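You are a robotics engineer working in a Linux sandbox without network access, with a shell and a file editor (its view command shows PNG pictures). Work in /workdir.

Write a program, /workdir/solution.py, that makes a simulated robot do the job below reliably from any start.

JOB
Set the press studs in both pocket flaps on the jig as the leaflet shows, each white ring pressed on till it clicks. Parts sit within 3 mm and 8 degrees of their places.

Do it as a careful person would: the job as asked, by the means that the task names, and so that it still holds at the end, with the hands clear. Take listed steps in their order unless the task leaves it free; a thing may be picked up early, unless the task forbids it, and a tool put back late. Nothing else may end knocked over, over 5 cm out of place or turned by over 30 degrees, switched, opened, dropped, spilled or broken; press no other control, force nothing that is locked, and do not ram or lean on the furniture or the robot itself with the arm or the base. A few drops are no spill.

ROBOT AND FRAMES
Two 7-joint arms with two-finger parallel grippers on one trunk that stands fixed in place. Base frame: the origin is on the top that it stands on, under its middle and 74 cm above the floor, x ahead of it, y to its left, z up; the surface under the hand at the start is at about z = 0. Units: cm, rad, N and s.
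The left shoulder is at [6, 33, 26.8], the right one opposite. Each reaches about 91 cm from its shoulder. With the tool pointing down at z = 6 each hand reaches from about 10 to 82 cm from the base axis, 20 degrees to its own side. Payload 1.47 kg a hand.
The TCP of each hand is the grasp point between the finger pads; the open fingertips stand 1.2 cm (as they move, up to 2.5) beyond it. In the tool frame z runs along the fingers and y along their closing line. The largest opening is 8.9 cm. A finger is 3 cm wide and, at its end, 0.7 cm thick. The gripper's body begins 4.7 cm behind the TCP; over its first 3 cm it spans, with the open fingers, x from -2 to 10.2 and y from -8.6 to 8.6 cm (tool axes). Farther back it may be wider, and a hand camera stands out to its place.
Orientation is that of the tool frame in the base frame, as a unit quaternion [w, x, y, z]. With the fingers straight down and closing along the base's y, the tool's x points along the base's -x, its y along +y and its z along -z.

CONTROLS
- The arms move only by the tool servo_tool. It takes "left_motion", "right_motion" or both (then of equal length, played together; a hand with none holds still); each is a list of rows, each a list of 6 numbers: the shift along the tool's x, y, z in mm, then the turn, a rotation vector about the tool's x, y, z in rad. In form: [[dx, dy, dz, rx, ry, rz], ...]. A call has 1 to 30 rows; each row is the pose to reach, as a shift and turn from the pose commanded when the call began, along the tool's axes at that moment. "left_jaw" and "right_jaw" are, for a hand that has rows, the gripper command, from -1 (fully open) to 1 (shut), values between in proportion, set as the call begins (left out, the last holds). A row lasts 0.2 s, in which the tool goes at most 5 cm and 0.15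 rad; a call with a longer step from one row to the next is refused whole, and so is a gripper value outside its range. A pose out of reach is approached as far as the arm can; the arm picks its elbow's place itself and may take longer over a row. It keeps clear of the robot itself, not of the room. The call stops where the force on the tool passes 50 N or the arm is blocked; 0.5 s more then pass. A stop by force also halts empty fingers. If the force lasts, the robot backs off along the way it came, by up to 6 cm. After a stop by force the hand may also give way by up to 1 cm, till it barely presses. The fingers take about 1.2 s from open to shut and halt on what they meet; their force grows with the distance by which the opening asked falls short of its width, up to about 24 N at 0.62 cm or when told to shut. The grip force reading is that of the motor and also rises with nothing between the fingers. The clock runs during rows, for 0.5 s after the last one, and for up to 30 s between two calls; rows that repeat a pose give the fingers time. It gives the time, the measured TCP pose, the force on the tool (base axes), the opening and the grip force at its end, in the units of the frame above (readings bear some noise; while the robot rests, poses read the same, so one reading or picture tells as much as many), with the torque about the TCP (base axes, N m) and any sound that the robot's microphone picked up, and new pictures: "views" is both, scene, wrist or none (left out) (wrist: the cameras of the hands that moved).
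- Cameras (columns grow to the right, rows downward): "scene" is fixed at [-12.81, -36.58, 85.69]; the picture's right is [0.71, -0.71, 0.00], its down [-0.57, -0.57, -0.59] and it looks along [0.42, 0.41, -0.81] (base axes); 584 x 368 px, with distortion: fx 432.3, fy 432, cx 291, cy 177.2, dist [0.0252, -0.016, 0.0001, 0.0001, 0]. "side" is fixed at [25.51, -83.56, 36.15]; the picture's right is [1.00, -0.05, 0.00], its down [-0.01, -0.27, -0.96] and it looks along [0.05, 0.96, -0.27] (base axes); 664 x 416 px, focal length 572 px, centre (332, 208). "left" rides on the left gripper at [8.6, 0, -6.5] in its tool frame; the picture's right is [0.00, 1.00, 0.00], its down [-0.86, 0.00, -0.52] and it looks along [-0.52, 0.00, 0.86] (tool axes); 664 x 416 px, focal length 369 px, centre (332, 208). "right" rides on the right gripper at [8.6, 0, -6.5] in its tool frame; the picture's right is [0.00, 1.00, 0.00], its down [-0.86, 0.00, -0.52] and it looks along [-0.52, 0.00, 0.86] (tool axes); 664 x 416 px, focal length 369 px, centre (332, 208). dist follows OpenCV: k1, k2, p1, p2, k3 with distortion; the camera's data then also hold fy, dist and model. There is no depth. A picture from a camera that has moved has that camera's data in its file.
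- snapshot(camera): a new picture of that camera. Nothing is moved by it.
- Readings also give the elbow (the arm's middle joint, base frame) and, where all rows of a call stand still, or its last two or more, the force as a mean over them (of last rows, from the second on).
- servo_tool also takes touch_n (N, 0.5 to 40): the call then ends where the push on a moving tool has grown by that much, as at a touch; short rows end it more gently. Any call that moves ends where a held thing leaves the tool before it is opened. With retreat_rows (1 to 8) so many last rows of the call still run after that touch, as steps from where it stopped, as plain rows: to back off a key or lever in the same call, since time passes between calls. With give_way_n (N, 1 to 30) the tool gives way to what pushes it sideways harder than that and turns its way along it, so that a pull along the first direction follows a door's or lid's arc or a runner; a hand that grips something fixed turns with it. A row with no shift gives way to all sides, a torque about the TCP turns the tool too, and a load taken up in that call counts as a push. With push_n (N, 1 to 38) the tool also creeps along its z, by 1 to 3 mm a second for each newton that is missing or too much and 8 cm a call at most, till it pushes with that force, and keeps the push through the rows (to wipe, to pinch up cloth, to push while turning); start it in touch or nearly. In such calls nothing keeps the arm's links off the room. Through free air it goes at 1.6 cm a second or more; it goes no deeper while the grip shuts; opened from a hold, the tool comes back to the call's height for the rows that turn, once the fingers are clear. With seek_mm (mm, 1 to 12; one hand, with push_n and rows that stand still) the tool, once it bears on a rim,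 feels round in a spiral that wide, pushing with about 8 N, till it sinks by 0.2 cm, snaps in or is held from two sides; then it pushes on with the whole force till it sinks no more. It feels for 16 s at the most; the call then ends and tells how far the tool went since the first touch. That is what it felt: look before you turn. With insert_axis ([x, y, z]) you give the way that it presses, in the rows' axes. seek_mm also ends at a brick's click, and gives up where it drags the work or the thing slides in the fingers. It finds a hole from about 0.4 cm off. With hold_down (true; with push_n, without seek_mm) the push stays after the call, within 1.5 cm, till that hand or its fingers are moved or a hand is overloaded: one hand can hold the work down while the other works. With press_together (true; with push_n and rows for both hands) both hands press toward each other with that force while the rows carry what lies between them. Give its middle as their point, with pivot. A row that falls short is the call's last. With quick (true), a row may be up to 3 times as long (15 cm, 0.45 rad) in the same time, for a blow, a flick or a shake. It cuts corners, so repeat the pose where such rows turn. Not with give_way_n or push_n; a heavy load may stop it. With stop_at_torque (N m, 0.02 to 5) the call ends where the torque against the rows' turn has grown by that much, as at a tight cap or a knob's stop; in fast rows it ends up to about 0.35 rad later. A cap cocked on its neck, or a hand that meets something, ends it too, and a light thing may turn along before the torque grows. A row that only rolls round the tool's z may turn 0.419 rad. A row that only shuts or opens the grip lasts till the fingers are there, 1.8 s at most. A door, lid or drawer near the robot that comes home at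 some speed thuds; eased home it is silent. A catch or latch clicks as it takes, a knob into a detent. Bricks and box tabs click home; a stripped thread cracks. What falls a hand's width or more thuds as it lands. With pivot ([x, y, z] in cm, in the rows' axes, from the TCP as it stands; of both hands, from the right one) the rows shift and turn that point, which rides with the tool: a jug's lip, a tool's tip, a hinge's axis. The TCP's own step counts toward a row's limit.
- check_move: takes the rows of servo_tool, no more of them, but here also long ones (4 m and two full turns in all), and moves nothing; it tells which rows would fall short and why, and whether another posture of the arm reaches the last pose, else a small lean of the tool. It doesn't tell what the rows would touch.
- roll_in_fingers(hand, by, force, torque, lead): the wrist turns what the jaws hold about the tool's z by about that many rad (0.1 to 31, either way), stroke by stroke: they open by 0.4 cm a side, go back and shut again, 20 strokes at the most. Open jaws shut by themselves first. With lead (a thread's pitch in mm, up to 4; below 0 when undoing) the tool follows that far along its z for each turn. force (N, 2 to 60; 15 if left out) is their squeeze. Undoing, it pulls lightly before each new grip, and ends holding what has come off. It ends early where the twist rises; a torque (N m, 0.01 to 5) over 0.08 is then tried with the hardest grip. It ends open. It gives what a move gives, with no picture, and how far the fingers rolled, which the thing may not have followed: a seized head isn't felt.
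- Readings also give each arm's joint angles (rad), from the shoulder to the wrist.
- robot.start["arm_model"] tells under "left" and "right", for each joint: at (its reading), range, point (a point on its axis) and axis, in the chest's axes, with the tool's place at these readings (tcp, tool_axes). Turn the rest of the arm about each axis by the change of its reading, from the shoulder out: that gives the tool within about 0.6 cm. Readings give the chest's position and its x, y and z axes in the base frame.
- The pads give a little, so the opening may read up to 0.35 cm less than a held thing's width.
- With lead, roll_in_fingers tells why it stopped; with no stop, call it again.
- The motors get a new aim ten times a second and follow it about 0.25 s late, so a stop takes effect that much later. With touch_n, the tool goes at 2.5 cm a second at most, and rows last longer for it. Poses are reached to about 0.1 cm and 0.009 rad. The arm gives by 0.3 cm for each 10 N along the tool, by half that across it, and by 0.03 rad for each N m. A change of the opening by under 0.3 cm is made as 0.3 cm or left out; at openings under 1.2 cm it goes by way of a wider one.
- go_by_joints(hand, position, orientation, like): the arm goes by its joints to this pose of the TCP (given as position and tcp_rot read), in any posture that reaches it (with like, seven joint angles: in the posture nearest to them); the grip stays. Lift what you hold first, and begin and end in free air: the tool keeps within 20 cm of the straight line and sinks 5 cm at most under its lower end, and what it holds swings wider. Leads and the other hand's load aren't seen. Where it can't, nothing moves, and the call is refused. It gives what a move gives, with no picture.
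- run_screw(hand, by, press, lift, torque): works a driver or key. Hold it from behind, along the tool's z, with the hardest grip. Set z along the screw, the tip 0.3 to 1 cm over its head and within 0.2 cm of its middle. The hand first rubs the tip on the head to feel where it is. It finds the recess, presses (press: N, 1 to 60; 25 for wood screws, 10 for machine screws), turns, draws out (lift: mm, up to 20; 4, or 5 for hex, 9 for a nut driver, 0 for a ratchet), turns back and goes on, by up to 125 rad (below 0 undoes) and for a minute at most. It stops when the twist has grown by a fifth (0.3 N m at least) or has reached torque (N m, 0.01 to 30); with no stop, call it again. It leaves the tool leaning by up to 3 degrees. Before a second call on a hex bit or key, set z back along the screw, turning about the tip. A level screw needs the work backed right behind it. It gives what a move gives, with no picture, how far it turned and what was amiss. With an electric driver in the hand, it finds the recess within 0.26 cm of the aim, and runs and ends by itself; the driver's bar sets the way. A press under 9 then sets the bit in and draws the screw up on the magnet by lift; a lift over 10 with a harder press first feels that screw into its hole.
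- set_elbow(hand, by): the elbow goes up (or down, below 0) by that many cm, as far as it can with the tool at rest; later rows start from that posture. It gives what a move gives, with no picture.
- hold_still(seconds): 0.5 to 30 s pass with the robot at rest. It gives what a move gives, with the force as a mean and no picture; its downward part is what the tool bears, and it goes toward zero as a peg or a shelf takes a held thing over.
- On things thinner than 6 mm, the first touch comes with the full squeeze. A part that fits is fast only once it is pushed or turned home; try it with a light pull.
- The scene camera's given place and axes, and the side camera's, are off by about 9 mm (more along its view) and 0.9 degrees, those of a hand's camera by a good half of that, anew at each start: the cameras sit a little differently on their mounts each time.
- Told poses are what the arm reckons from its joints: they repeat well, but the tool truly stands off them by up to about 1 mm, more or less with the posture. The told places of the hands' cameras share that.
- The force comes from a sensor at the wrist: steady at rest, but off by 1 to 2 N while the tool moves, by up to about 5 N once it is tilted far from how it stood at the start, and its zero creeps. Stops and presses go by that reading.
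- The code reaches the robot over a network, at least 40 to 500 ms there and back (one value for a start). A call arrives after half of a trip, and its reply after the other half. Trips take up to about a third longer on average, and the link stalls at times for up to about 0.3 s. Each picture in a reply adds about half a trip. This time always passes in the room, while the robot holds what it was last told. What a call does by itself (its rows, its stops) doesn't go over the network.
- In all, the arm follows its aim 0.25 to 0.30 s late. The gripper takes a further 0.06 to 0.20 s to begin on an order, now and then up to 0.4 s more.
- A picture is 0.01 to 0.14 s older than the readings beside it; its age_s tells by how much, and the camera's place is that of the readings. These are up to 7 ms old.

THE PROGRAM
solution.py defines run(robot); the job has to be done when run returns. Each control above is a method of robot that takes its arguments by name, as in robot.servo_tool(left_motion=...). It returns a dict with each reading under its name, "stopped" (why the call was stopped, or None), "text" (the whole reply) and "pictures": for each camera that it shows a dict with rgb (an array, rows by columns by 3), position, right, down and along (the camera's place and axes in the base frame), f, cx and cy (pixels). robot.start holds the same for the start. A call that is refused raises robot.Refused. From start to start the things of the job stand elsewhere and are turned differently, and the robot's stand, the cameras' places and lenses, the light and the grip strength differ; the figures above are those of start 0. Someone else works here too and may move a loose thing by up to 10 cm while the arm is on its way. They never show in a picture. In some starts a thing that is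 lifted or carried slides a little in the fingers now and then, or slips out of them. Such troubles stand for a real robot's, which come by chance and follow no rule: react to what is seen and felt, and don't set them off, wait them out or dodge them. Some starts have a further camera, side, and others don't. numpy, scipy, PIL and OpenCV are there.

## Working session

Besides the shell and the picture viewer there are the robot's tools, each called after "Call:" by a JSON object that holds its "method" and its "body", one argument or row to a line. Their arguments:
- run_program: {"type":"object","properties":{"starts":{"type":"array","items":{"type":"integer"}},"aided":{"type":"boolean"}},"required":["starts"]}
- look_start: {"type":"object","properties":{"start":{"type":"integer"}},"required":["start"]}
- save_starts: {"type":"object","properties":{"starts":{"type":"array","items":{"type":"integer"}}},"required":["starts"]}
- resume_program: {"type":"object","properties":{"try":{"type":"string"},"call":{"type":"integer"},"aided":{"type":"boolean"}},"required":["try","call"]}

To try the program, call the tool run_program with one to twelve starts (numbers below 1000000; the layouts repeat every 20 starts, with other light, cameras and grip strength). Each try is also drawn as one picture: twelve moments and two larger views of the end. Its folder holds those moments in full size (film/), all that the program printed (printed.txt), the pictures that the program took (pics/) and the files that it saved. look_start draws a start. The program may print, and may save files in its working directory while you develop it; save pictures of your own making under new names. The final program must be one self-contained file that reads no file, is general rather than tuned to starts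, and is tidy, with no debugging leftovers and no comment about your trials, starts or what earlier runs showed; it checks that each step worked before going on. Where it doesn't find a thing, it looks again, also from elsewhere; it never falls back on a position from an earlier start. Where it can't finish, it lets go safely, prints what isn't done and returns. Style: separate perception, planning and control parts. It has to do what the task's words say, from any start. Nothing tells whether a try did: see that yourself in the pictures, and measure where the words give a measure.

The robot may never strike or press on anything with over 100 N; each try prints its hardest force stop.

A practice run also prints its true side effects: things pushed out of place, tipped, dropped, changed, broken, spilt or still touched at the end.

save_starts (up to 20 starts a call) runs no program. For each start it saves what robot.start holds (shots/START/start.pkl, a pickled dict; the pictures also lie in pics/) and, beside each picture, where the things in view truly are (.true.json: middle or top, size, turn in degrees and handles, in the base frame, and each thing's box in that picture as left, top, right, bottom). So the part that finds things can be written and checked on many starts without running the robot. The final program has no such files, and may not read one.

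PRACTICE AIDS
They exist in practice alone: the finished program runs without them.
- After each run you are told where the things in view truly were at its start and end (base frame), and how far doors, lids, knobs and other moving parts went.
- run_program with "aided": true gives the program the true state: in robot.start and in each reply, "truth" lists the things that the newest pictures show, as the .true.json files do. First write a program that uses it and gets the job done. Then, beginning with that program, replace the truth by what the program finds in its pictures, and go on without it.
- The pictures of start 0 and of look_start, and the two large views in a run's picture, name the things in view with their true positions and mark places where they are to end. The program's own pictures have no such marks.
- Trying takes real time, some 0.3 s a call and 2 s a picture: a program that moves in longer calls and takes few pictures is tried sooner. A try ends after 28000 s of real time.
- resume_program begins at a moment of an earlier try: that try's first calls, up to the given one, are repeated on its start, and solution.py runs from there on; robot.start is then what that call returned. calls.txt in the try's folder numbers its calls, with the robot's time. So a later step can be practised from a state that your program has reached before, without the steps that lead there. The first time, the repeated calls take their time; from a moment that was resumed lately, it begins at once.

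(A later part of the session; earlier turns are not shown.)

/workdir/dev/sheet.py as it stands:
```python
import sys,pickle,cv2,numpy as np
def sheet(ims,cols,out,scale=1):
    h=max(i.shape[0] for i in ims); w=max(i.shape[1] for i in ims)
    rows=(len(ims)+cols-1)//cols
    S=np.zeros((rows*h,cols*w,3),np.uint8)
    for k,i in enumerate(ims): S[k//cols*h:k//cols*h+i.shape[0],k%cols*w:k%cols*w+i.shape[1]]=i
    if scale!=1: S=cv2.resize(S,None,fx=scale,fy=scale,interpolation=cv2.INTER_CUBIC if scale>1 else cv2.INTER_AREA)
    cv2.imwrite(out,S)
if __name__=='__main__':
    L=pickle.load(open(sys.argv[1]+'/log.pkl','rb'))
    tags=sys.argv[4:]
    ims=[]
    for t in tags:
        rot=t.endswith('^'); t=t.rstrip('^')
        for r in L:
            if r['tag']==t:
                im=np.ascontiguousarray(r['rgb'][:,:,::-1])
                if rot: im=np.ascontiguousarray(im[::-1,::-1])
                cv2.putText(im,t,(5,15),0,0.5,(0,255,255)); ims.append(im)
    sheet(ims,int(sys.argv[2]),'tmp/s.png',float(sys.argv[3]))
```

```bash
cd /workdir && cat src/d_planning.py src/e_control.py
```

```text
# ======================================================================================================
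# Planning
# ======================================================================================================

SIDES = {'right': -1, 'left': 1}
EASY_ROLL, MOST_ROLL = 2.2, 2.75
CARRY_HEIGHT = 9.0
SURVEY_HEIGHT, SURVEY_LEAN = 26.0, 0.54
UPRIGHT = np.radians(12)
MOST_RELEASE_LEAN = np.radians(57)

# Where the camera looks straight down from (x, y, tool yaw): over the bench, and in the jig's frame.
BENCH_STATIONS = [(37, -5, 0), (37, -20, 0), (32, 8, -1.0), (45, -5, -2.6), (27, -12, 0), (27, 10, -1.6)]
JIG_STATIONS = [(10, 0, 0), (-7, 0, 0), (0, 20, -1.6), (12, 0, -2.6), (5, -20, 0), (-8, 15, -2.4), (-6, -14, -1.6),
                (15, 18, -1.6), (15, -18, -1.6)]
# Views of the jig (turn from its front, offset of the TCP beyond it, height).
CALIBRATION_VIEWS = [(2.6, 0, 15), (2.6, 5, 10), (1.3, 3, 11), (0, 5, 10), (0, 0, 16)]
INSPECTION_VIEWS = [(0, 1.5, 15), (1.3, 1.5, 15)]


def shoulder(side):
    return np.array([6.0, 33.0 * SIDES[side]])


def bearing(side, position):
    x, y = np.asarray(position)[:2] - shoulder(side)
    return np.arctan2(y, x)


def wrist_roll(side, position, yaw):
    """About the last joint's angle. It ends at pi, where the camera points at the arm's own shoulder."""
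    return wrap(SIDES[side] * (yaw - bearing(side, position)) - np.pi)


def yaw_for_roll(side, position, roll):
    return bearing(side, position) + SIDES[side] * (roll + np.pi)


def easy_yaw(side, position, yaw):
    roll = wrist_roll(side, position, yaw)
    return yaw if abs(roll) < EASY_ROLL else yaw_for_roll(side, position, -EASY_ROLL)


def upright_joints(side, tool):
    position = tool[:3, 3]
    return [float(-SIDES[side] * bearing(side, position)), 0, 0, 2.2, 0, 0.9,
            float(wrist_roll(side, position, yaw_of(tool)))]


def sides_for(place):
    """The arms in the order in which to try them there."""
    return sorted(SIDES, key=lambda side: not 19.8 < distance(place, shoulder(side)) < 70.5)


def arc_path(side, start, goal, last_joint):
    """A way round the shoulder that keeps the last joint in its range: a function on 0..1, its length, its turn."""
    def polar(tool):
        position = tool[:3, 3]
        return np.array([distance(position, shoulder(side)), bearing(side, position), position[2],
                         wrist_roll(side, position, yaw_of(tool)), lean_of(tool), bank_of(tool)])

    first = polar(start)
    first[3] = last_joint + wrap(first[3] - last_joint)
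    change = polar(goal) - first

    def path(share):
        radius, angle, z, roll, lean, bank = first + share * change
        position = np.r_[shoulder(side) + radius * np.array([np.cos(angle), np.sin(angle)]), z]
        return tool_pose(position, yaw_for_roll(side, position, roll), lean, bank)

    length = np.linalg.norm([change[0], (first[0] + max(change[0], 0)) * change[1], change[2]])
    return path, length, np.linalg.norm([change[1] + SIDES[side] * change[3], change[4], change[5]])


def view_pose(side, place, yaw, beyond, height, lean=0.0):
    """The tool at that height and so far beyond the place, as seen from its camera."""
    position = np.r_[place[:2], height]
    for _ in range(3):
        yaw = easy_yaw(side, position, yaw)
        position = np.array([place[0] + beyond * np.cos(yaw), place[1] + beyond * np.sin(yaw), height])
    return tool_pose(position, yaw, lean)


def survey_pose(side, place, yaw):
    return view_pose(side, place, -SIDES[side] * yaw, 4.0, SURVEY_HEIGHT, SURVEY_LEAN)


def park_pose(side):
    return tool_pose((38, 27 * SIDES[side], 50), SIDES[side])


def gripper_points(*openings):
    """Points on the fingers at each opening, and on the hand, its camera and the wrist, in the tool's frame."""
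    across = np.linspace(-1.5, 1.5, 7)
    parts = [box(np.linspace(-2, 10.2, 5), np.linspace(0, 8.6, 4), (-4.7, -7.7)), box((11.5,), (0, 3), (-6.5, -10))]
    for opening in openings:
        tip, inner = fingertip_reach(opening), opening / 2
        parts += [box(across, (inner, inner + 0.35, inner + 0.7), (tip,)), box(across, (inner + 0.8,), (tip - 1.2,)),
                  box(across, (inner + 1.4,), (tip - 2.4,)), box((-1.8, 0, 1.8), (inner + 2.6,), (-1.5,))]
    half = np.vstack(parts)
    return np.vstack([half, half * [1, -1, 1]] + [circle(5.5, z, corners=12) for z in (-9, -15, -21, -27)])


class Site:
    """What stands on the bench, as upright blocks with rounded corners."""

    # In the jig's frame: x, y, half length, half width, radius around that, top.
    FIXED = ([(5, 0, 16, 30, 0, BOARD_TOP), (0, 0, 7.9, 7.6, 0.8, PLATE_TOP)]
             + [(x, y, 0, 0, 1.3, DIE_TOP) for x, y in DIES]
             + [(x + 3.55, np.sign(y) * 4.69, 0.77, 1.69, 0, 3.58) for x, y in DIES]
             + [(x + 4.55, np.sign(y) * 4.69, 0.23, 1.69, 0, 4.15) for x, y in DIES]
             + [(x, y, 0, 0, 0.8, 1.7) for x in (-5.5, 0.5) for y in (15.5, 21.5)]
             + [(x, y, 0, 0, 0.6, 1.5) for x in (-5.5, 0.5) for y in (-15.5, -21.5)]
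             + [(x + 0.6, y + end, 2.3, 0.6, 0, 2.3) for x, y in FLAP_RAILS for end in (-4.7, 4.7)])
    # In the base frame: the trunk and the arms' columns.
    ROBOT = [(0, 0, 0, 0, 6.2, 90), (4, 0, 3.5, 3.5, 0, 90)] + [(*shoulder(side), 0, 0, 7, 30) for side in SIDES]
    # The leaflet leans back from behind the board.
    LEAFLET_FOOT, LEAFLET_SLOPE, LEAFLET_HALF_WIDTH = 22.3, 0.73, 27
    LOOSE = {'cap': (0, 0, 1.1, CAP_TIP), 'ring': (0, 0, 1.1, RING_HALF),
             'flap': (FLAP_HALF_WIDTH, FLAP_HALF_LENGTH, 0.1, FLAP_HALF)}

    def __init__(self, jig, things=()):
        self.jig = jig
        blocks = [(*apply(jig, (x, y, 0))[:2], yaw_of(jig), *size) for x, y, *size in self.FIXED]
        blocks += [(x, y, 0, *size) for x, y, *size in self.ROBOT]
        for thing in things:
            *size, top = self.LOOSE[thing.kind]
            blocks.append((*thing.position[:2], yaw_of(thing.pose), *size, thing.position[2] + top))
        self.blocks = np.array(blocks, float).T

    def _beside(self, points):
        """How far each point is from each block, seen from above."""
        x, y, yaw, half_length, half_width, radius, _ = self.blocks
        dx, dy = points[:, :1] - x, points[:, 1:2] - y
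        along = np.abs(dx * np.cos(yaw) + dy * np.sin(yaw)) - half_length
        across = np.abs(dy * np.cos(yaw) - dx * np.sin(yaw)) - half_width
        return np.hypot(np.maximum(along, 0), np.maximum(across, 0)) - radius

    def _before_leaflet(self, points):
        x, y, z = apply(np.linalg.inv(self.jig), points).T
        return np.maximum(0.8 * (self.LEAFLET_FOOT + self.LEAFLET_SLOPE * z - x), np.abs(y) - self.LEAFLET_HALF_WIDTH)

    def height(self, points):
        return np.where(self._beside(np.atleast_2d(points)) <= 0, self.blocks[6], 0).max(axis=1)

    def clearance(self, points):
        gaps = np.maximum(self._beside(points), points[:, 2:] - self.blocks[6])
        return min(gaps.min(), points[:, 2].min(), self._before_leaflet(points).min())

    def may_hold(self, place):
        """Whether a loose thing can lie there: not where the leaflet's drawings or the robot are."""
        ground = np.array([[place[0], place[1], 0.0]])
        return self._before_leaflet(ground)[0] > 0 and self.height(ground)[0] < 10

    def free_places(self, near, radius=3.0):
        """Flat, empty places on and before the board, the nearest first."""
        grid = apply(self.jig, box(np.arange(-17, 18, 1.5), np.arange(-26, 27, 1.5), (0,)))
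        patch = np.vstack([circle(radius * share, 0, corners=16) for share in (0.3, 0.65, 1)])
        heights = self.height((grid[:, None] + patch).reshape(-1, 3)).reshape(len(grid), -1)
        grid[:, 2] = heights.max(axis=1)
        flat = grid[(np.ptp(heights, axis=1) == 0) & (grid[:, 2] <= BOARD_TOP)]
        return sorted(flat, key=lambda place: distance(place, near))


class Grasp:
    """The tool's pose, the opening to come with, the one to ask for, and the width of what is then held."""

    def __init__(self, tool, opening, squeeze, width, cost):
        self.tool, self.opening, self.squeeze, self.width, self.cost = tool, opening, squeeze, width, cost


def pinch(point, yaw, lean, ahead, depth, width, bank=0.0):
    """The tool pose that has the point between its pads, so far toward the camera and so far in from the tips."""
    return tool_pose(point, yaw, lean, bank) @ make_pose((-ahead, 0, depth - fingertip_reach(width)))


ALL_YAWS = np.radians(np.arange(-180, 180, 10))


def prong_grasps(cap):
    """Pinches on the prong, off centre so that the camera still sees the head."""
    width = 2 * PRONG_RADIUS
    return [Grasp(pinch(apply(cap.pose, (0, 0, 0.6)), yaw, 0, ahead, depth, width), opening, 0, width, cost)
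            for ahead, depth, opening, cost in ((0.8, 0.37, 1.6, 0), (1.05, 0.3, 1.3, 2), (0.3, 0.3, 1.3, 4))
            for yaw in ALL_YAWS]


def wall_grasps(ring):
    width = 2 * RING_RADIUS
    return [Grasp(pinch(ring.position, yaw, 0, ahead, depth, width), opening, 0, width, cost)
            for ahead, depth, opening, cost in ((0, 0.17, 3.0, 0), (0.7, 0.1, 2.5, 3), (0, 0, 2.5, 4))
            for yaw in ALL_YAWS]


def edge_grasps(flap):
    """Light pinches across the flap's width."""
    width = 2 * FLAP_HALF_WIDTH
    tools = [flap.pose @ tool_pose((0, 0, 0), yaw) for yaw in (-np.pi / 2, np.pi / 2)]
    return [Grasp(pinch(flap.position, yaw_of(tool), lean_of(tool), ahead, depth, width, bank_of(tool)),
                  opening, width - 0.23, width, cost + 2 * abs(ahead))
            for depth, opening, cost in ((0.55, 7.2, 0), (0.3, 6.6, 2), (0.03, 6.6, 5))
            for ahead in (0, 1, -1, 2, -2) for tool in tools]


def rim_grasps(thing):
    """Pinches on the level diameter of a tilted cap or ring, about which the hand can then right it."""
    width = 2 * (CAP_RADIUS if thing.kind == 'cap' else RING_RADIUS)
    facing = np.arctan2(thing.pose[1, 2], thing.pose[0, 2])
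    if tilt_of(thing.pose) < np.radians(55):
        ways = [(yaw, 0, ahead, cost) for yaw in (facing, facing + np.pi)
                for ahead, cost in ((0, 0), (0.6, 0.3), (-0.6, 0.3), (1.0, 1), (-1.0, 1))]
    else:
        ways = [(facing + np.pi, np.radians(lean), ahead, cost)
                for lean, ahead, cost in ((-15, -0.1, 0), (-15, 0.4, 1), (-12, -0.5, 1), (-15, 1.0, 3), (-8, -1.0, 4))]
    return [Grasp(pinch(thing.position, yaw + skew, lean, ahead, depth, width), opening, 0, width, cost + 8 * abs(skew))
            for yaw, lean, ahead, cost in ways for skew in (0, 0.15, -0.15, 0.3, -0.3)
            for depth, opening in ((0.35, 2.8), (0.22, 2.6))]


def is_upright(thing):
    return thing.kind == 'flap' or tilt_of(thing.pose) < UPRIGHT


def turning_cost(side, tool, now):
    """Grows with the wrist's way to this pose and near its end stop; infinite beyond it."""
    roll = wrist_roll(side, tool[:3, 3], yaw_of(tool))
    if abs(roll) > MOST_ROLL:
        return np.inf
    return abs(roll - wrist_roll(side, now[:3, 3], yaw_of(now))) + 4 * max(abs(roll) - EASY_ROLL, 0)


def ranked(costs, choices):
    return [choices[k] for k in np.argsort(costs, kind='stable') if np.isfinite(costs[k])]


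def plan_grasps(site, side, now, thing):
    """The ways to take the thing that touch nothing else, the best first."""
    by_kind = {'cap': prong_grasps, 'ring': wall_grasps, 'flap': edge_grasps}
    grasps = by_kind[thing.kind](thing) if is_upright(thing) else rim_grasps(thing)
    costs = []
    for grasp in grasps:
        points = gripper_points(grasp.opening, (grasp.opening + grasp.width) / 2, grasp.width)
        gap = site.clearance(apply(grasp.tool, points))
        crowding = 20 * max(0.35 - gap, 0) if gap > 0.03 else np.inf
        costs.append(grasp.cost + crowding + turning_cost(side, grasp.tool, now))
    return ranked(costs, grasps)


def plan_looks(site, side, now, place, height, opening, taken):
    """Poses over the place whose cameras stand well apart from the views taken, the nearest first."""
    tools = [tool_pose((place[0], place[1], place[2] + height), yaw) for yaw in ALL_YAWS]
    points = gripper_points(opening)
    return ranked([turning_cost(side, tool, now)
                   if site.clearance(apply(tool, points)) > 1 and all(
                       abs(wrap(yaw_of(tool) - yaw_of(view.tool))) > 0.75 for view in taken) else np.inf
                   for tool in tools], tools)


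def tool_for(pose, grip):
    """The tool pose that brings a thing, held at grip in the tool's frame, to that pose."""
    return pose @ np.linalg.inv(grip)


def plan_set_downs(site, side, now, kind, grip, opening):
    """Tool poses from which a held cap or ring drops onto a free place as upright as the hand can turn it."""
    axis = grip[:3, 2]
    lean = np.clip(wrap(np.arctan2(axis[0], -axis[2]) + np.radians(30)) - np.radians(30), 0, None)
    lean = min(lean, MOST_RELEASE_LEAN) if abs(axis[0]) > 0.8 or axis[2] > 0 else 0.0
    points = np.vstack([gripper_points(opening), *Body(kind, grip).solids])
    tools, costs = [], []
    for place in [p for p in site.free_places(now[:3, 3]) if 24 < distance(p, shoulder(side)) < 64][:60:2]:
        for yaw in ALL_YAWS[::2]:
            tool = tool_pose(place, yaw, lean) @ make_pose(-grip[:3, 3])
            tool[2, 3] += place[2] + 0.12 - apply(tool, points)[:, 2].min()
            hand = apply(tool, points)
            if site.clearance(hand) > 0.1 and site.clearance(hand[points[:, 2] < -4]) > 1.2:
                outward = lean * abs(wrist_roll(side, place, yaw))
                tools.append(tool)
                costs.append(0.1 * distance(place, now[:3, 3]) + turning_cost(side, tool, now) + 3 * outward)
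    return ranked(costs, tools)


# ======================================================================================================
# Control
# ======================================================================================================

class Setback(Exception):
    """A step did not work out; the job looks at how things stand and tries again."""


class Arm:
    """One arm with its gripper and camera."""

    ROW_TURN = 0.13
    LEG_ROWS = 17

    def __init__(self, robot, side):
        self.robot, self.side = robot, side
        self.reply = robot.start
        self.aim = self.pose
        self.mount = np.zeros(6)
        self.calibrated = False

    def read(self, name):
        return self.reply[f'{self.side}_{name}']

    @property
    def pose(self):
        w, x, y, z = self.read('tcp_rot')
        return make_pose(self.read('position'), Rotation.from_quat([x, y, z, w]).as_rotvec())

    @property
    def opening(self):
        return self.read('opening')

    def _rows(self, poses):
        rows, last_turn = [], np.zeros(3)
        for pose in poses:
            shift, turn = np.split(pose_step(self.aim, pose), 2)
            if turn @ last_turn < -1:
                turn = turn * (1 - 2 * np.pi / np.linalg.norm(turn))
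            rows.append([*(10 * shift).tolist(), *turn.tolist()])
            last_turn = turn
        return rows

    def _servo(self, poses, opening=None, **options):
        """Plays poses as rows. Rows count from the commanded pose, which is tracked against the readings."""
        options[f'{self.side}_motion'] = self._rows(poses)
        if opening is not None:
            options[f'{self.side}_jaw'] = float(np.clip(1 - 2 * opening / FULL_OPENING, -1, 1))
        self.reply = self.robot.servo_tool(**options)
        miss = pose_step(poses[-1], self.pose)
        shift, turn = np.linalg.norm(miss[:3]), np.linalg.norm(miss[3:])
        lost = self.reply['stopped'] or shift > 0.2 or turn > 0.02
        self.aim = self.pose if lost else stepped(poses[-1], 0.4 * miss)
        return not self.reply['stopped'] and shift < 0.8 and turn < 0.06

    def _path(self, goal):
        return arc_path(self.side, self.aim, goal, self.read('joint angles')[6])

    def move(self, goal, opening=None, row_step=4.0):
        """Moves through free air, starting and ending gently."""
        path, length, turn = self._path(goal)
        rows = max(length / row_step, turn / self.ROW_TURN, 0.5)
        legs = int(np.ceil(rows / self.LEG_ROWS))
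        for leg in range(legs):
            t = np.linspace(0, 1, int(np.ceil(1.5 * rows / legs)) + 2)[1:]
            poses = [path((leg + s) / legs) for s in t * t * (3 - 2 * t)]
            if not self._servo(poses + poses[-1:], opening):
                raise Setback(self.reply['stopped'] or 'a pose was out of reach')

    def move_by_joints(self, goal):
        """Moves in the upright posture, with the elbow in the plane of shoulder and hand."""
        x, y, z, w = Rotation.from_matrix(goal[:3, :3]).as_quat().tolist()
        try:
            self.reply = self.robot.go_by_joints(hand=self.side, position=goal[:3, 3].tolist(),
                                                 orientation=[w, x, y, z], like=upright_joints(self.side, goal))
        except self.robot.Refused:
            self.move(goal)
        else:
            self.aim = self.pose

    def reaches(self, *goals):
        """Whether the arm can go to the first goal and from there straight to the others."""
        path, _, _ = self._path(goals[0])
        rows = self._rows([path(s) for s in np.linspace(0.1, 1, 10)] + list(goals[1:]))
        try:
            return 'every row is in reach' in self.robot.check_move(**{f'{self.side}_motion': rows})['text']
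        except self.robot.Refused:
            return False

    def feel(self, goal, force, row_step=0.1):
        """Goes straight toward goal and stops at a touch; tells whether there was one."""
        step = pose_step(self.aim, goal)
        count = int(np.clip(np.ceil(np.linalg.norm(step[:3]) / row_step), 1, 29))
        poses = [stepped(self.aim, step * (k + 1) / count) for k in range(count)]
        self._servo(poses + poses[-1:], touch_n=force)
        return bool(self.reply['stopped'])

    def press(self, force):
        """Pushes along the fingers with that force; tells whether something clicked."""
        self._servo([self.aim] * 3, push_n=force)
        return 'snap' in str(self.reply.get('heard'))

    def set_fingers(self, opening):
        self._servo([self.aim], opening)

    def rise(self, height):
        """Goes straight up to that height, if below it."""
        if self.aim[2, 3] < height - 0.1:
            self.move(at_least(self.aim, height), row_step=1.5)

    def look(self):
        picture = self.robot.snapshot(camera=self.side)['pictures'][self.side]
        return View(picture, self.mount, self.pose, self.opening)
```

```bash
cd /workdir && cat src/f_job.py dev/dbg.py dev/lib.py dev/sh.py
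```

```text
# ======================================================================================================
# The job
# ======================================================================================================

MOST_ROUNDS = 40
MOST_SETBACKS_IN_A_ROW = 8
TOUCH = 3.0
LOOK_OPENING = {'cap': 1.6, 'ring': 3.0, 'flap': 7.2}
LOOK_HEIGHT = {'cap': 8.0, 'ring': 7.5, 'flap': 11.0}
SEAT_SLACK = {'cap': (0.2, 0.2, 0.2, 0.1, 0.1, 0), 'ring': (0.2, 0.2, 0.3, 0.1, 0.1, 0),
              'flap': (0.2, 0.2, 0.3, 0.05, 0.05, 0.05)}
HELD_SLACK = {'cap': (0.3, 0.05, 0.05, 0, 0.03, 0), 'ring': (0.3, 0.05, 0.1, 0, 0.05, 0),
              'flap': (0.1, 0.5, 0.3, 0.1, 0.03, 0.03)}


class Slot:
    """A place on the jig that is to take a cap, a flap or a ring."""

    def __init__(self, kind, x, y):
        self.kind, self.row, self.done = kind, x, False
        self.local = make_pose((x - FLAP_HOLES * (kind == 'flap'), y, SEAT_HEIGHT[kind]))
        side = '' if kind == 'flap' else ' left' if y > 0 else ' right'
        self.name = f"the {'far' if x == max(DIE_ROWS) else 'near'}{side} {kind}"


class Job:
    def __init__(self, robot):
        self.arms = {side: Arm(robot, side) for side in SIDES}
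        self.arm = self.arms['right']
        self.jig = None
        self.caps = [Slot('cap', *die) for die in DIES]
        self.flaps = [Slot('flap', x, 0) for x in DIE_ROWS]
        self.rings = [Slot('ring', *die) for die in DIES]
        self.slots = self.caps + self.flaps + self.rings
        self.loose = []
        self.misses = []
        self.held, self.grasp = None, None

    # --- The course of the job ---

    def do(self):
        self.arms['left'].move_by_joints(park_pose('left'))
        self.arm.move_by_joints(survey_pose('right', BENCH_STATIONS[0], 0))
        setbacks = 0
        for _ in range(MOST_ROUNDS):
            try:
                self.free_hand()
                self.inspect_jig()
                slot = next((slot for slot in self.slots if not slot.done), None)
                if slot is None:
                    return
                self.work_on(slot)
                setbacks = 0
            except Setback as setback:
                print(f'Trying again: {setback}')
                setbacks += 1
                if setbacks >= MOST_SETBACKS_IN_A_ROW:
                    return

    def work_on(self, slot):
        if slot.kind == 'ring' and self.ring_on_prong(slot):
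            self.press_with_fingertips(slot)
            return
        self.fetch(slot.kind)
        {'cap': self.seat_cap, 'flap': self.lay_flap, 'ring': self.set_ring}[slot.kind](slot)

    def withdraw(self):
        try:
            self.free_hand()
        except Setback:
            self.arm.feel(shifted(self.arm.aim, (0, 0, -self.arm.aim[2, 3])), TOUCH, 0.3)
            self.let_go()
        self.arm.rise(SURVEY_HEIGHT)

    # --- Getting about ---

    def seat(self, slot):
        return self.jig @ slot.local

    def seated(self, *kinds):
        return [Body(slot.kind, self.seat(slot)) for slot in self.slots if slot.done and slot.kind in kinds]

    def site(self, without=None):
        things = [thing for thing in self.loose if without is None or thing is not nearest(
            [other for other in self.loose if other.kind == without.kind], without.position, 4)]
        return Site(self.jig, things + self.seated(*SPOTTERS))

    def travel(self, goal, opening=None):
        """Goes to a pose at a safe height. A wide turn is made over the jig, where there is room for it."""
        arm = self.arm
        arm.rise(CARRY_HEIGHT)
        rolls = [wrist_roll(arm.side, tool[:3, 3], yaw_of(tool)) for tool in (arm.aim, goal)]
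        if self.jig is not None and abs(rolls[1] - rolls[0]) > 1:
            path, _, _ = arc_path(arm.side, arm.aim, goal, rolls[0])
            site, points = self.site(), gripper_points(arm.opening)
            if any(site.clearance(apply(path(share), points)) < 0.8 for share in np.linspace(0.1, 0.9, 17)):
                hub = np.r_[self.jig[:2, 3], max(arm.aim[2, 3], goal[2, 3]) + 2]
                for roll in np.clip(rolls, -EASY_ROLL, EASY_ROLL):
                    arm.move(tool_pose(hub, yaw_for_roll(arm.side, hub, roll)))
        arm.move(goal, opening)

    def use(self, side):
        """Makes that arm the working one, with the other out of its way."""
        if side == self.arm.side:
            return
        self.travel(view_pose(self.arm.side, self.jig[:3, 3], SIDES[self.arm.side], 0, 22))
        self.arm.move_by_joints(park_pose(self.arm.side))
        self.arm = self.arms[side]
        self.arm.move_by_joints(view_pose(side, self.jig[:3, 3], SIDES[side], 0, 22))
        self.view_jig()

    # --- Looking at the jig ---

    def find_jig(self):
        flaps = [Body('flap', slot.local) for slot in self.flaps if slot.done]
        self.jig = None
        for *place, yaw in BENCH_STATIONS:
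            station = survey_pose(self.arm.side, place, yaw)
            if self.arm.reaches(station):
                self.travel(station, LOOK_OPENING['cap'])
                view = self.arm.look()
                pose = spot_jig(view, flaps)
                if pose is not None:
                    self.jig = refind('jig', pose, [view], JIG_SLACK).pose if not flaps else pose
                    return
        raise Setback('the jig was not found')

    def view_jig(self):
        """Takes views of the jig and updates its pose. An arm's first views also calibrate its camera."""
        arm = self.arm
        for attempt in range(2):
            if attempt or self.jig is None:
                self.find_jig()
            plan = INSPECTION_VIEWS if arm.calibrated else CALIBRATION_VIEWS
            tools = [view_pose(arm.side, self.jig[:3, 3], yaw_of(self.jig) + SIDES[arm.side] * turn, beyond, height)
                     for turn, beyond, height in plan]
            if turning_cost(arm.side, tools[-1], arm.aim) < turning_cost(arm.side, tools[0], arm.aim):
                tools.reverse()
            views = []
            for tool in tools:
                self.travel(tool, LOOK_OPENING['cap'])
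                views.append(arm.look())
            jig = Body('jig', self.jig, JIG_SLACK)
            flaps = [Body('flap', flap.pose, (1, 1, 0, 0, 0, 0.1)) for flap in self.seated('flap')]
            wide = attempt or not arm.calibrated
            fit([jig] + flaps, views, (20, 14, 8, 5, 3, 2) if wide else (8, 4, 3, 2),
                self.seated('ring'), None if arm.calibrated else arm.mount)
            if jig.support > 0.55:
                self.jig, arm.calibrated = jig.pose, True
                return views
        raise Setback('the jig was not seen clearly')

    def sits(self, slot, views):
        seat = self.seat(slot)
        thing = refind(slot.kind, seat, views, SEAT_SLACK[slot.kind])
        miss = pose_step(seat, thing.pose)
        return (thing.support > 0.55 and np.hypot(*miss[:2]) < 0.18 and abs(miss[2]) < 0.18
                and np.linalg.norm(miss[3:]) < (0.05 if slot.kind == 'flap' else 0.14))

    def prong(self, ring_slot, views, covers=()):
        """The prong that stands through the flap there, or None."""
        cap = self.caps[self.rings.index(ring_slot)]
        prong = refind('prong', self.seat(cap), views, (0.15, 0.15, 0, 0, 0, 0), 5, covers)
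        return prong if prong.support > 0.5 and distance(prong.position, self.seat(cap)[:3, 3]) < 0.3 else None

    def inspect_jig(self):
        """Updates which slots are filled. A ring counts once it has clicked; it and its flap hide the cap."""
        views = self.view_jig()
        for flap in self.flaps:
            studs = [(cap, ring) for cap, ring in zip(self.caps, self.rings) if cap.row == flap.row]
            flap.done = self.sits(flap, views) and (
                flap.done or all(ring.done or self.prong(ring, views) for _, ring in studs))
            for cap, ring in studs:
                cap.done = ring.done or flap.done or self.sits(cap, views)
        self.jig_views = views

    def ring_on_prong(self, slot):
        seat = self.seat(slot)
        ring = refind('ring', shifted(seat, (0, 0, 0.2)), self.jig_views, SEAT_SLACK['ring'], 8)
        miss = pose_step(seat, ring.pose)
        return ring.support > 0.55 and np.hypot(*miss[:2]) < 0.2 and miss[2] < 0.6 and tilt_of(ring.pose) < 0.25

    # --- Finding and taking loose things ---

    def spot_loose(self, view):
        """The loose things in a view, each at the height of what it seems to lie on."""
        site, things = Site(self.jig, self.seated('flap')), []
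        for kind, spotter in SPOTTERS.items():
            for thing in spotter(view, BOARD_TOP + UNDERSIDE[kind]):
                pixel = view.project(thing.position)
                points = [view.at_height(pixel, z + UNDERSIDE[kind]) for z in np.arange(4.2, -0.05, -0.1)]
                lying = [point for point, z in zip(points, site.height(np.array(points)))
                         if point[2] - UNDERSIDE[kind] < z + 0.05]
                thing.pose[:3, 3] = lying[0]
                if kind == 'flap' and thing.position[2] < 2.4:
                    thing.pose[:3, 3] = view.at_height(pixel, 2.4)
                if site.may_hold(thing.position) and not nearest(self.seated(kind), thing.position,
                                                                 3 if kind == 'flap' else 1):
                    things.append(thing)
        return things

    def search(self, kind):
        """Yields loose things of a kind from one station after the other, those on the jig first."""
        for x, y, yaw in JIG_STATIONS:
            station = survey_pose(self.arm.side, apply(self.jig, (x, y, 0)), yaw)
            if not self.arm.reaches(station):
                continue
            self.travel(station, LOOK_OPENING['cap'])
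            self.loose = self.spot_loose(self.arm.look())
            things = [thing for thing in self.loose if thing.kind == kind]
            yield from sorted(things, key=lambda thing: (sides_for(thing.position)[0] != self.arm.side,
                                                         distance(thing.position, self.jig[:3, 3])))

    def look_closely(self, rough):
        """Measures a spotted thing from two directions, and tries further ones where it doesn't show."""
        arm, kind, place = self.arm, rough.kind, rough.position
        taken, views, spots = [], [], []
        while len(taken) < 4 and len(taken) - len(views) < 2:
            tools = plan_looks(self.site(), arm.side, arm.aim, place, LOOK_HEIGHT[kind], LOOK_OPENING[kind], taken)
            tool = next((tool for tool in tools if arm.reaches(tool)), None)
            if tool is None:
                break
            self.travel(tool, LOOK_OPENING[kind])
            taken.append(arm.look())
            spot = nearest(SPOTTERS[kind](taken[-1], place[2]), place, 6 if kind == 'flap' else 2.5)
            if spot is not None:
                views.append(taken[-1])
                spots.append(spot)
                thing = measure(spots[-2:], views[-2:]) if len(views) > 1 else None
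                if thing is not None:
                    return thing
        return None

    def fetch(self, kind):
        """Ends with a thing of that kind upright in the hand."""
        for _ in range(6):
            rough = next(self.search(kind), None)
            if rough is None:
                break
            while rough is not None:
                thing, rough = self.take(rough), None
                if thing is not None and is_upright(thing):
                    return
                if thing is not None:
                    rough = self.put_down()
        raise Setback(f'no {kind} could be taken')

    def take(self, rough):
        """Picks a spotted thing up with whichever arm can; returns it as it lay, or None if it wasn't there."""
        for side in sides_for(rough.position):
            self.use(side)
            thing = self.look_closely(rough)
            if thing is None:
                return None
            for grasp in plan_grasps(self.site(without=thing), side, self.arm.aim, thing)[:25]:
                if self.arm.reaches(at_least(grasp.tool, self.above(thing)), grasp.tool):
                    return thing if self.pick(thing, grasp) else None
        raise Setback(f'there is no room to take a {rough.kind}')

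    @staticmethod
    def above(thing):
        return max(CARRY_HEIGHT, thing.position[2] + 7)

    def pick(self, thing, grasp):
        """Takes a last look, then grips and lifts. Tells whether the thing was still there."""
        arm = self.arm
        self.travel(at_least(grasp.tool, self.above(thing)), grasp.opening)
        level = level_pose(thing.position)
        again = refind(thing.kind, thing.pose, [arm.look()], (0.1, 0.1, 0.03, 0, 0, 0))
        if again.support < 0.5:
            return False
        tool = shifted(grasp.tool, (again.position - thing.position) * [1, 1, 0])
        if arm.feel(tool, 5.0, 0.4) and arm.pose[2, 3] > tool[2, 3] + 0.2:
            raise Setback(f'the fingers met something beside the {thing.kind}')
        arm.set_fingers(grasp.squeeze)
        grip = np.linalg.solve(arm.pose, again.pose)
        if thing.kind != 'flap' and is_upright(thing):
            grip = tool_pose(grip[:3, 3], 0)
        grip[1, 3] = 0
        self.held, self.grasp = Body(thing.kind, grip), grasp
        self.loose = [other for other in self.loose if distance(other.position, thing.position) > 1.5]
        self.check_hold()
        arm.rise(self.above(thing))
        self.check_hold()
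        return True

    def holding(self):
        return self.held is not None and -0.17 < self.arm.opening - self.grasp.width < 0.3

    def check_hold(self):
        if not self.holding():
            raise Setback(f'the {self.held.kind} is not in the fingers')

    def let_go(self):
        self.arm.set_fingers(self.grasp.width + 0.9)
        self.held = None
        self.arm.rise(CARRY_HEIGHT)

    def put_down(self):
        """Sets the held thing on a free place, a flap on free rails; returns it as it should lie there."""
        arm, kind, grip = self.arm, self.held.kind, self.held.pose
        if kind == 'flap':
            homes = [self.jig @ make_pose((x, y, 2.42)) for x, y in FLAP_RAILS]
            others = [thing for thing in self.loose if thing.kind == 'flap']
            tools = [tool_for(home, grip) for home in homes if nearest(others, home[:3, 3], 10) is None]
        else:
            tools = plan_set_downs(self.site(), arm.side, arm.aim, kind, grip, self.grasp.width + 0.9)
        for tool in tools[:25]:
            if arm.reaches(at_least(tool, CARRY_HEIGHT), tool):
                self.travel(at_least(tool, CARRY_HEIGHT))
                arm.move(shifted(tool, (0, 0, 1)))
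                arm.feel(tool, TOUCH)
                self.let_go()
                place = apply(tool, grip[:3, 3])
                place[2] = Site(self.jig).height(place)[0] + UNDERSIDE[kind]
                return Body(kind, level_pose(place))
        raise Setback(f'there is no place to put the {kind} down')

    def free_hand(self):
        if self.holding():
            self.put_down()
        elif self.held is not None:
            self.let_go()

    # --- Putting things in their slots ---

    def carry_over(self, slot, yaw):
        """Brings the held thing over its slot and measures how it now sits in the fingers; returns that view."""
        arm, seat = self.arm, self.seat(slot)
        tool = tool_pose(seat[:3, 3], yaw) @ make_pose(-self.held.pose[:3, 3])
        self.travel(at_least(tool, CARRY_HEIGHT))
        self.check_hold()
        view = arm.look()
        thing = refind(slot.kind, view.tool @ self.held.pose, [view], HELD_SLACK[slot.kind], 12)
        if thing.support < 0.4:
            raise Setback(f'the {slot.kind} is not seen in the fingers as it was taken')
        self.held.pose = np.linalg.solve(view.tool, thing.pose)
        return view

    def lower_to(self, tool, start, beyond):
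        """Lowers from so far above that pose till a touch; returns how high above the pose the tool ends."""
        self.arm.move(shifted(tool, (0, 0, start)))
        self.arm.feel(shifted(tool, (0, 0, -beyond)), TOUCH)
        return self.arm.pose[2, 3] - tool[2, 3]

    def level_tool(self, position):
        """The tool, turned as it is, with the held thing at that position."""
        return tool_pose(position, yaw_of(self.arm.aim)) @ make_pose(-self.held.pose[:3, 3])

    def seat_cap(self, slot):
        seat = self.seat(slot)[:3, 3]
        self.carry_over(slot, easy_yaw(self.arm.side, seat, yaw_of(self.jig)))
        self.lower_to(self.level_tool(seat), 0.8, 0.4)
        self.let_go()

    def lay_flap(self, slot):
        seat = self.seat(slot)
        self.carry_over(slot, yaw_of(tool_for(seat, self.held.pose)))
        self.lower_to(tool_for(seat, self.held.pose), 1.6, 0.1)
        self.let_go()

    def set_ring(self, slot):
        arm, seat = self.arm, self.seat(slot)[:3, 3]
        yaw = easy_yaw(arm.side, seat, yaw_of(arm.aim))
        for _ in range(3):
            view = self.carry_over(slot, yaw)
            prong = self.prong(slot, [view], [Body('ring', view.tool @ self.held.pose)])
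            if prong is None:
                raise Setback('the prong is not seen under the ring')
            tool = self.level_tool((*prong.position[:2], seat[2]))
            if self.lower_to(tool, 1.4, 0.2) < 0.6:
                slot.done = arm.press(20) or arm.press(30)
                arm.feel(shifted(arm.pose, (0, 0, 0.1)), 40)
                self.let_go()
                return
        raise Setback('the ring does not go over the prong')

    def press_with_fingertips(self, slot):
        arm, top = self.arm, self.seat(slot)[:3, 3] + [0, 0, RING_HALF]
        tool = pinch(top, easy_yaw(arm.side, top, yaw_of(arm.aim)), 0, 0, 0, 0)
        self.travel(at_least(tool, CARRY_HEIGHT), 0)
        self.lower_to(tool, 1.2, 0.3)
        slot.done = arm.press(25) or arm.press(36)
        arm.rise(CARRY_HEIGHT)
        if not slot.done:
            raise Setback(f'{slot.name} did not click')


def run(robot):
    job = Job(robot)
    try:
        job.do()
    finally:
        job.withdraw()
    missing = [slot.name for slot in job.slots if not slot.done]
    print('Not done: ' + ', '.join(missing) if missing else 'All four press studs are set.')


# ---- development tracing ----
import pickle as _pk, traceback as _tb
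np.set_printoptions(precision=2, suppress=True, linewidth=200)
_LOG, _TR, _ST = [], [], dict(depth=0, calls=0, clock=0, truth=None, tag='', job=None)
def _t(*a): _TR.append('%3d %5.0f ' % (_ST['calls'], _ST['clock']) + ' ' * _ST['depth'] + ' '.join(map(str, a)))
def _f(x):
    if isinstance(x, Body): return '<%s %s yaw %.0f tilt %.1f sup %.2f>' % (x.kind, x.position, np.degrees(yaw_of(x.pose)), np.degrees(tilt_of(x.pose)), x.support)
    if isinstance(x, Slot): return x.name
    if isinstance(x, Grasp): return '<grasp %s open %.1f cost %.1f>' % (_f(x.tool), x.opening, x.cost)
    if isinstance(x, View): return 'v%d' % x.index
    if isinstance(x, np.ndarray) and x.shape == (4, 4): return '%s y%.0f l%.0f' % (x[:3, 3], np.degrees(yaw_of(x)), np.degrees(lean_of(x)) if x[2, 2] < 0.5 else 0)
    if isinstance(x, (list, tuple)): return '[' + ' '.join(_f(e) for e in x[:6]) + ']'
    if isinstance(x, float): return '%.2f' % x
    return str(x)
def _trace(owner, name, quiet=False):
    fn = owner[name] if isinstance(owner, dict) else getattr(owner, name)
    def w(*a, **k):
        args = ' '.join(_f(x) for x in a if not isinstance(x, (Job, Arm)))
        if not quiet: _t(name, args); _ST['depth'] += 1; old = _ST['tag']; _ST['tag'] = name
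        try:
            r = fn(*a, **k)
        except Exception as e:
            _t('!!', name, repr(e)); raise
        finally:
            if not quiet: _ST['depth'] -= 1; _ST['tag'] = old
        if quiet: _t(name, args, '->', _f(r))
        elif r is not None: _t(' ->', _f(r))
        if name == 'inspect_jig': _t(' state', ''.join(s.kind[0] if s.done else '-' for s in a[0].slots), 'jig', _f(a[0].jig), 'mount', (a[0].arm.mount * [1, 1, 1, 100, 100, 100]))
        if name in ('carry_over', 'pick') and a[0].held is not None: _t(' grip', a[0].held.position, 'axis', a[0].held.pose[:3, 2])
        return r
    if isinstance(owner, dict): owner[name] = w
    else: setattr(owner, name, w)
for _n in 'work_on withdraw use find_jig inspect_jig look_closely fetch take pick put_down carry_over lower_to press_with_fingertips let_go'.split(): _trace(Job, _n)
_trace(Job, 'spot_loose', True)
_fit0 = fit
def refind(kind, pose, views, slack, reach=6, covers=(), _r=refind):
    b = _r(kind, pose, views, slack, reach, covers)
    if b.support > 0.25 or _ST['tag'] != 'inspect_jig': _t('refind', _f(views), _f(b), 'step', pose_step(pose, b.pose))
    _LOG[views[-1].index].setdefault('bodies', []).append((b.kind, b.pose, b.support))
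    return b
def fit(bodies, views, reaches, covers=(), mount=None):
    _fit0(bodies, views, reaches, covers, mount)
    if bodies[0].kind == 'jig' and len(views) > 1: _t('fit', _f(views), _f(bodies))
def _look(self, _l=Arm.look):
    v = _l(self); v.index = len(_LOG); r = _ST['snap']
    _LOG.append(dict(picture=dict(r['pictures'][self.side]), tool=v.tool, opening=self.opening, side=self.side, truth=r.get('truth'), tag=_ST['tag'], mount=self.mount, call=_ST['calls']))
    if r.get('truth') and _ST['tag'] in ('carry_over', 'pick'):
        T = [t for t in r['truth'] if t['name'].split()[-1] in ('cap', 'ring', 'flap') and distance(t['centre'], v.tool[:3, 3]) < 2.5]
        _t('truth', [(t['name'].split()[-1], t['centre'], t['tilt']) for t in T])
    return v
Arm.look = _look
class _Proxy:
    def __init__(s, r): s._r = r; s.start = r.start; s.Refused = r.Refused
    def __getattr__(s, n):
        fn = getattr(s._r, n)
        def w(**k):
            _ST['calls'] += 1
            try: r = fn(**k)
            except s._r.Refused as e:
                _t('REFUSED', n, str(e)[:200]); raise
            if n == 'snapshot': _ST['snap'] = r
            elif n == 'check_move':
                if 'every row' not in r['text']: _t('check:', r['text'][:150].replace('\n', ' '))
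            else:
                _ST['clock'] = r['clock']; h = k.get('hand') or ('left' if 'left_motion' in k else 'right')
                if r['stopped'] or r.get('heard') or 'push_n' in k or n != 'servo_tool' or len(k[h + '_motion']) == 1:
                    _t(n, h, r[h + '_position'], 'F', r[h + '_contact_force'], 'w', r[h + '_opening'], r[h + '_grasp_force'], 'el', r[h + '_elbow'], str(r['stopped'])[:110], r.get('heard') or '')
            return r
        return w
_run0 = run
def run(robot):
    try: _run0(_Proxy(robot))
    except Exception: _t(_tb.format_exc()); raise
    finally:
        open('trace.txt', 'w').write('\n'.join(_TR) + '\n'); _pk.dump(dict(views=_LOG), open('log.pkl', 'wb'))
import sys,pickle,time,glob
sys.path.insert(0,'/workdir/dev')
from sheet import sheet
for f in ('a_head','b_model','c_perception','d_planning'): exec(compile(open(f'/workdir/src/{f}.py').read(),f'/workdir/src/{f}.py','exec'))
np.set_printoptions(precision=3,suppress=True,linewidth=170)
def load(run): return pickle.load(open('/workdir/runs/'+run+'/log.pkl','rb'))
def mk(r,mount):
    v=View(r['picture'],mount,r['tool'],r['opening']); v.rec=r; return v
def draw(v,bodies,sc=2,at=None,h=150):
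    im=cv2.resize(v.rec['picture']['rgb'][:,:,::-1],None,fx=sc,fy=sc,interpolation=cv2.INTER_CUBIC)
    for b in bodies:
        for o in SHAPES[b.kind]:
            for q in outline_points(v,b.pose,o,[])[1]: cv2.circle(im,(int(round((q[0]+.5)*sc-.5)),int(round((q[1]+.5)*sc-.5))),0 if sc<4 else 1,(0,255,0),-1)
    if at is not None:
        u,w=np.clip(((v.project(np.array(at,float))+.5)*sc).astype(int),0,[664*sc,416*sc]); im=cv2.copyMakeBorder(im,h,h,h,h,0)[w:w+2*h,u:u+2*h]
    return np.ascontiguousarray(im)
def label(im,t): cv2.putText(im,t,(4,14),0,0.5,(0,255,255),1); return im
DATA=['006_start8','006_start15']+['007_start%d'%s for s in (4,7,9,17,16,18,19,24,26)]
import sys,pickle,cv2,numpy as np
sys.path.insert(0,'/workdir/dev')
from sheet import sheet
def load(run): return pickle.load(open('/workdir/runs/'+run+'/log.pkl','rb'))
if __name__=='__main__':
    L=load(sys.argv[1])['views']; ims=[]
    tags=sys.argv[4:]
    for k,r in enumerate(L):
        t=r.get('tag','')
        if not tags or str(k) in tags or any(t.startswith(x) for x in tags if not x.isdigit()):
            im=np.ascontiguousarray(r['picture']['rgb'][:,:,::-1]); cv2.putText(im,f'{k} {t}',(5,15),0,0.55,(0,255,255),1); ims.append(im)
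    sheet(ims,int(sys.argv[2]),'/workdir/tmp/s.png',float(sys.argv[3]))
```

```bash
cd /workdir && ls runs/008_start2 && wc runs/008_start2/trace.txt && cut -c1-190 runs/008_start2/trace.txt | sed -n 1,75p
```

```text
calls.txt
film
film.png
log.pkl
pics
printed.txt
solution.py
trace.txt
  230  3397 18327 runs/008_start2/trace.txt
  1     2 go_by_joints left [38.0, 26.99, 49.99] F [0.1, 0.1, 0.2] w 8.87 0.0 el [1.29, 34.59, 56.09] None 
  2     4 go_by_joints right [40.86, -6.13, 25.97] F [0.3, -0.6, 0.5] w 8.87 0.1 el [16.41, -30.01, 54.51] None 
  2     4 inspect_jig 
  2     4  find_jig 
  5     7   refind [v0] <jig [30.98  0.94  0.  ] yaw 1 tilt 0.0 sup 0.37> step [-0.12 -0.1   0.    0.    0.    0.01]
 15    23  fit [v1 v2 v3 v4 v5] [<jig [31.16  0.5   0.  ] yaw 0 tilt 0.0 sup 0.93>]
 15    23  refind [v1 v2 v3 v4 v5] <cap [34.33  3.72  3.37] yaw 0 tilt 1.4 sup 0.27> step [-0.01  0.   -0.18 -0.    0.02 -0.  ]
 15    23  refind [v1 v2 v3 v4 v5] <cap [25.95  3.64  3.35] yaw 0 tilt 1.5 sup 0.33> step [ 0.01 -0.03 -0.2   0.02 -0.02 -0.  ]
 15    23  state ---------- jig [31.16  0.5   0.  ] y0 l0 mount [-0.27  0.09  1.05 -0.39 -0.32  0.24]
 15    23 work_on the far left cap
 15    23  fetch cap
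 19    32   spot_loose v6 -> [<cap [49.19 10.38  1.15] yaw -0 tilt 0.0 sup 0.00> <cap [49.16 17.07  1.15] yaw -0 tilt 0.0 sup 0.00> <flap [ 42.3  -18.49   2.4 ] yaw 177 tilt 0.0 sup 1.06> <f
 19    32   take <cap [49.19 10.38  1.15] yaw -0 tilt 0.0 sup 0.00>
 19    32    use right
 19    32    look_closely <cap [49.19 10.38  1.15] yaw -0 tilt 0.0 sup 0.00>
 25    38     -> <cap [49.23 10.33  1.17] yaw -0 tilt 1.2 sup 1.00>
 26    38    pick <cap [49.23 10.33  1.17] yaw -0 tilt 1.2 sup 1.00> <grasp [49.62  9.63  3.87] y-60 l-0 open 1.6 cost 0.0>
 28    40     truth [('cap', [49.3, 10.3, 1.6], 0)]
 28    40     refind [v9] <cap [49.25 10.34  1.17] yaw -0 tilt 1.2 sup 1.00> step [ 0.02  0.01  0.   -0.    0.    0.  ]
 30    46     servo_tool right [49.63, 9.68, 3.91] F [-0.1, -0.2, 0.3] w 0.47 24.7 el [23.49, -18.2, 45.81] None 
 31    48     -> True
 31    48     grip [0.76 0.   2.74] axis [ 0.  0. -1.]
 31    48    -> <cap [49.23 10.33  1.17] yaw -0 tilt 1.2 sup 1.00>
 31    48  carry_over the far left cap -0.03
 33    52   truth [('cap', [34.4, 3.7, 6.6], 0)]
 33    52   refind [v10] <cap [34.29  3.71  6.23] yaw -2 tilt 0.1 sup 1.00> step [-0.07  0.01 -0.   -0.   -0.   -0.  ]
 33    52   -> v10
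 33    52   grip [0.83 0.01 2.74] axis [ 0.  0. -1.]
 33    52  lower_to [35.17  3.69  6.29] y-2 l-0 0.80 0.40
 35    56   servo_tool right [35.16, 3.71, 6.31] F [-0.1, 0.0, 0.7] w 0.47 25.1 el [16.1, -25.0, 53.61] stopped in row 10 (right hand): the force on the tool changed by as much as was asked;
 35    56   -> 0.02
 35    56  let_go 
 36    57   servo_tool right [35.16, 3.71, 6.3] F [-0.2, -0.2, 0.4] w 1.41 0.1 el [16.1, -25.0, 53.61] None 
 37    59 inspect_jig 
 41    65  fit [v11 v12] [<jig [31.16  0.51  0.  ] yaw 0 tilt 0.0 sup 0.95>]
 41    65  refind [v11 v12] <cap [34.26  3.7   3.66] yaw 0 tilt 3.8 sup 0.83> step [-0.08 -0.03  0.11 -0.02 -0.06  0.  ]
 41    65  state c--------- jig [31.16  0.51  0.  ] y0 l0 mount [-0.27  0.09  1.05 -0.39 -0.32  0.24]
 41    65 work_on the far right cap
 41    65  fetch cap
 44    70   spot_loose v13 -> [<cap [49.16 17.06  1.15] yaw -0 tilt 0.0 sup 0.00> <flap [ 42.3 -18.5   2.4] yaw 177 tilt 0.0 sup 1.06> <flap [42.06 19.54  2.4 ] yaw 4 tilt 0.0 sup 1.06> <rin
 44    70   take <cap [49.16 17.06  1.15] yaw -0 tilt 0.0 sup 0.00>
 44    70    use right
 44    70    look_closely <cap [49.16 17.06  1.15] yaw -0 tilt 0.0 sup 0.00>
 50    77     -> <cap [49.22 17.03  1.18] yaw -0 tilt 1.2 sup 1.00>
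 51    77    pick <cap [49.22 17.03  1.18] yaw -0 tilt 1.2 sup 1.00> <grasp [49.61 16.34  3.87] y-60 l-0 open 1.6 cost 0.0>
 53    79     truth [('cap', [49.3, 17.0, 1.6], 0)]
 53    79     refind [v16] <cap [49.24 17.01  1.18] yaw -0 tilt 1.2 sup 1.00> step [ 0.01 -0.02  0.   -0.    0.    0.  ]
 55    84     servo_tool right [49.63, 16.33, 3.86] F [-0.3, -0.2, 0.3] w 0.47 25.2 el [23.39, -14.02, 41.81] None 
 56    87     -> True
 56    87     grip [0.79 0.   2.68] axis [ 0.  0. -1.]
 56    87    -> <cap [49.22 17.03  1.18] yaw -0 tilt 1.2 sup 1.00>
 56    87  carry_over the far right cap -0.12
 58    90   truth [('cap', [34.4, -2.7, 6.7], 0)]
 58    90   refind [v17] <cap [34.26 -2.71  6.32] yaw -7 tilt 0.2 sup 1.00> step [-0.09 -0.   -0.    0.   -0.    0.  ]
 58    90   -> v17
 58    90   grip [ 0.87 -0.    2.68] axis [ 0. -0. -1.]
 58    90  lower_to [35.24 -2.78  6.23] y-7 l-0 0.80 0.40
 60    94   servo_tool right [35.24, -2.78, 6.29] F [0.0, -0.1, 0.5] w 0.47 25.4 el [12.91, -27.19, 55.2] stopped in row 10 (right hand): the force on the tool changed by as much as was aske
 60    94   -> 0.06
 60    94  let_go 
 61    96   servo_tool right [35.24, -2.78, 6.28] F [-0.2, -0.1, 0.1] w 1.41 0.0 el [12.91, -27.19, 55.2] None 
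 62    98 inspect_jig 
 66   104  fit [v18 v19] [<jig [31.16  0.5   0.  ] yaw 0 tilt 0.0 sup 0.94>]
 66   104  refind [v18 v19] <cap [34.29  3.69  3.63] yaw 0 tilt 3.2 sup 0.85> step [-0.06 -0.03  0.08 -0.02 -0.05 -0.  ]
 66   104  refind [v18 v19] <cap [34.38 -2.67  3.59] yaw 0 tilt 2.3 sup 0.92> step [-0.01  0.01  0.04 -0.01 -0.04  0.  ]
 66   104  refind [v18 v19] <cap [25.97  3.67  3.48] yaw 0 tilt 0.4 sup 0.26> step [ 0.02  0.   -0.07 -0.01 -0.   -0.  ]
 66   104  refind [v18 v19] <cap [25.99 -2.71  3.41] yaw 0 tilt 1.7 sup 0.26> step [ 0.    0.02 -0.14  0.03 -0.01 -0.  ]
 66   104  state cc-------- jig [31.16  0.5   0.  ] y0 l0 mount [-0.27  0.09  1.05 -0.39 -0.32  0.24]
 66   104 work_on the near left cap
 66   104  fetch cap
 69   108   spot_loose v20 -> [<flap [ 42.29 -18.48   2.4 ] yaw 177 tilt 0.0 sup 1.06> <flap [42.07 19.56  2.4 ] yaw 3 tilt 0.0 sup 1.06> <ring [ 25.79 -21.02   1.89] yaw -0 tilt 0.0 sup 0.8
 72   111   spot_loose v21 -> [<cap [28.39 27.59  1.15] yaw -0 tilt 0.0 sup 0.00> <cap [18.46 -0.74  0.25] yaw -0 tilt 0.0 sup 0.00> <flap [40.64 22.27  2.4 ] yaw 0 tilt 0.0 sup 0.30> <flap 
 72   111   take <cap [18.46 -0.74  0.25] yaw -0 tilt 0.0 sup 0.00>
 72   111    use right
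 72   111    look_closely <cap [18.46 -0.74  0.25] yaw -0 tilt 0.0 sup 0.00>
```

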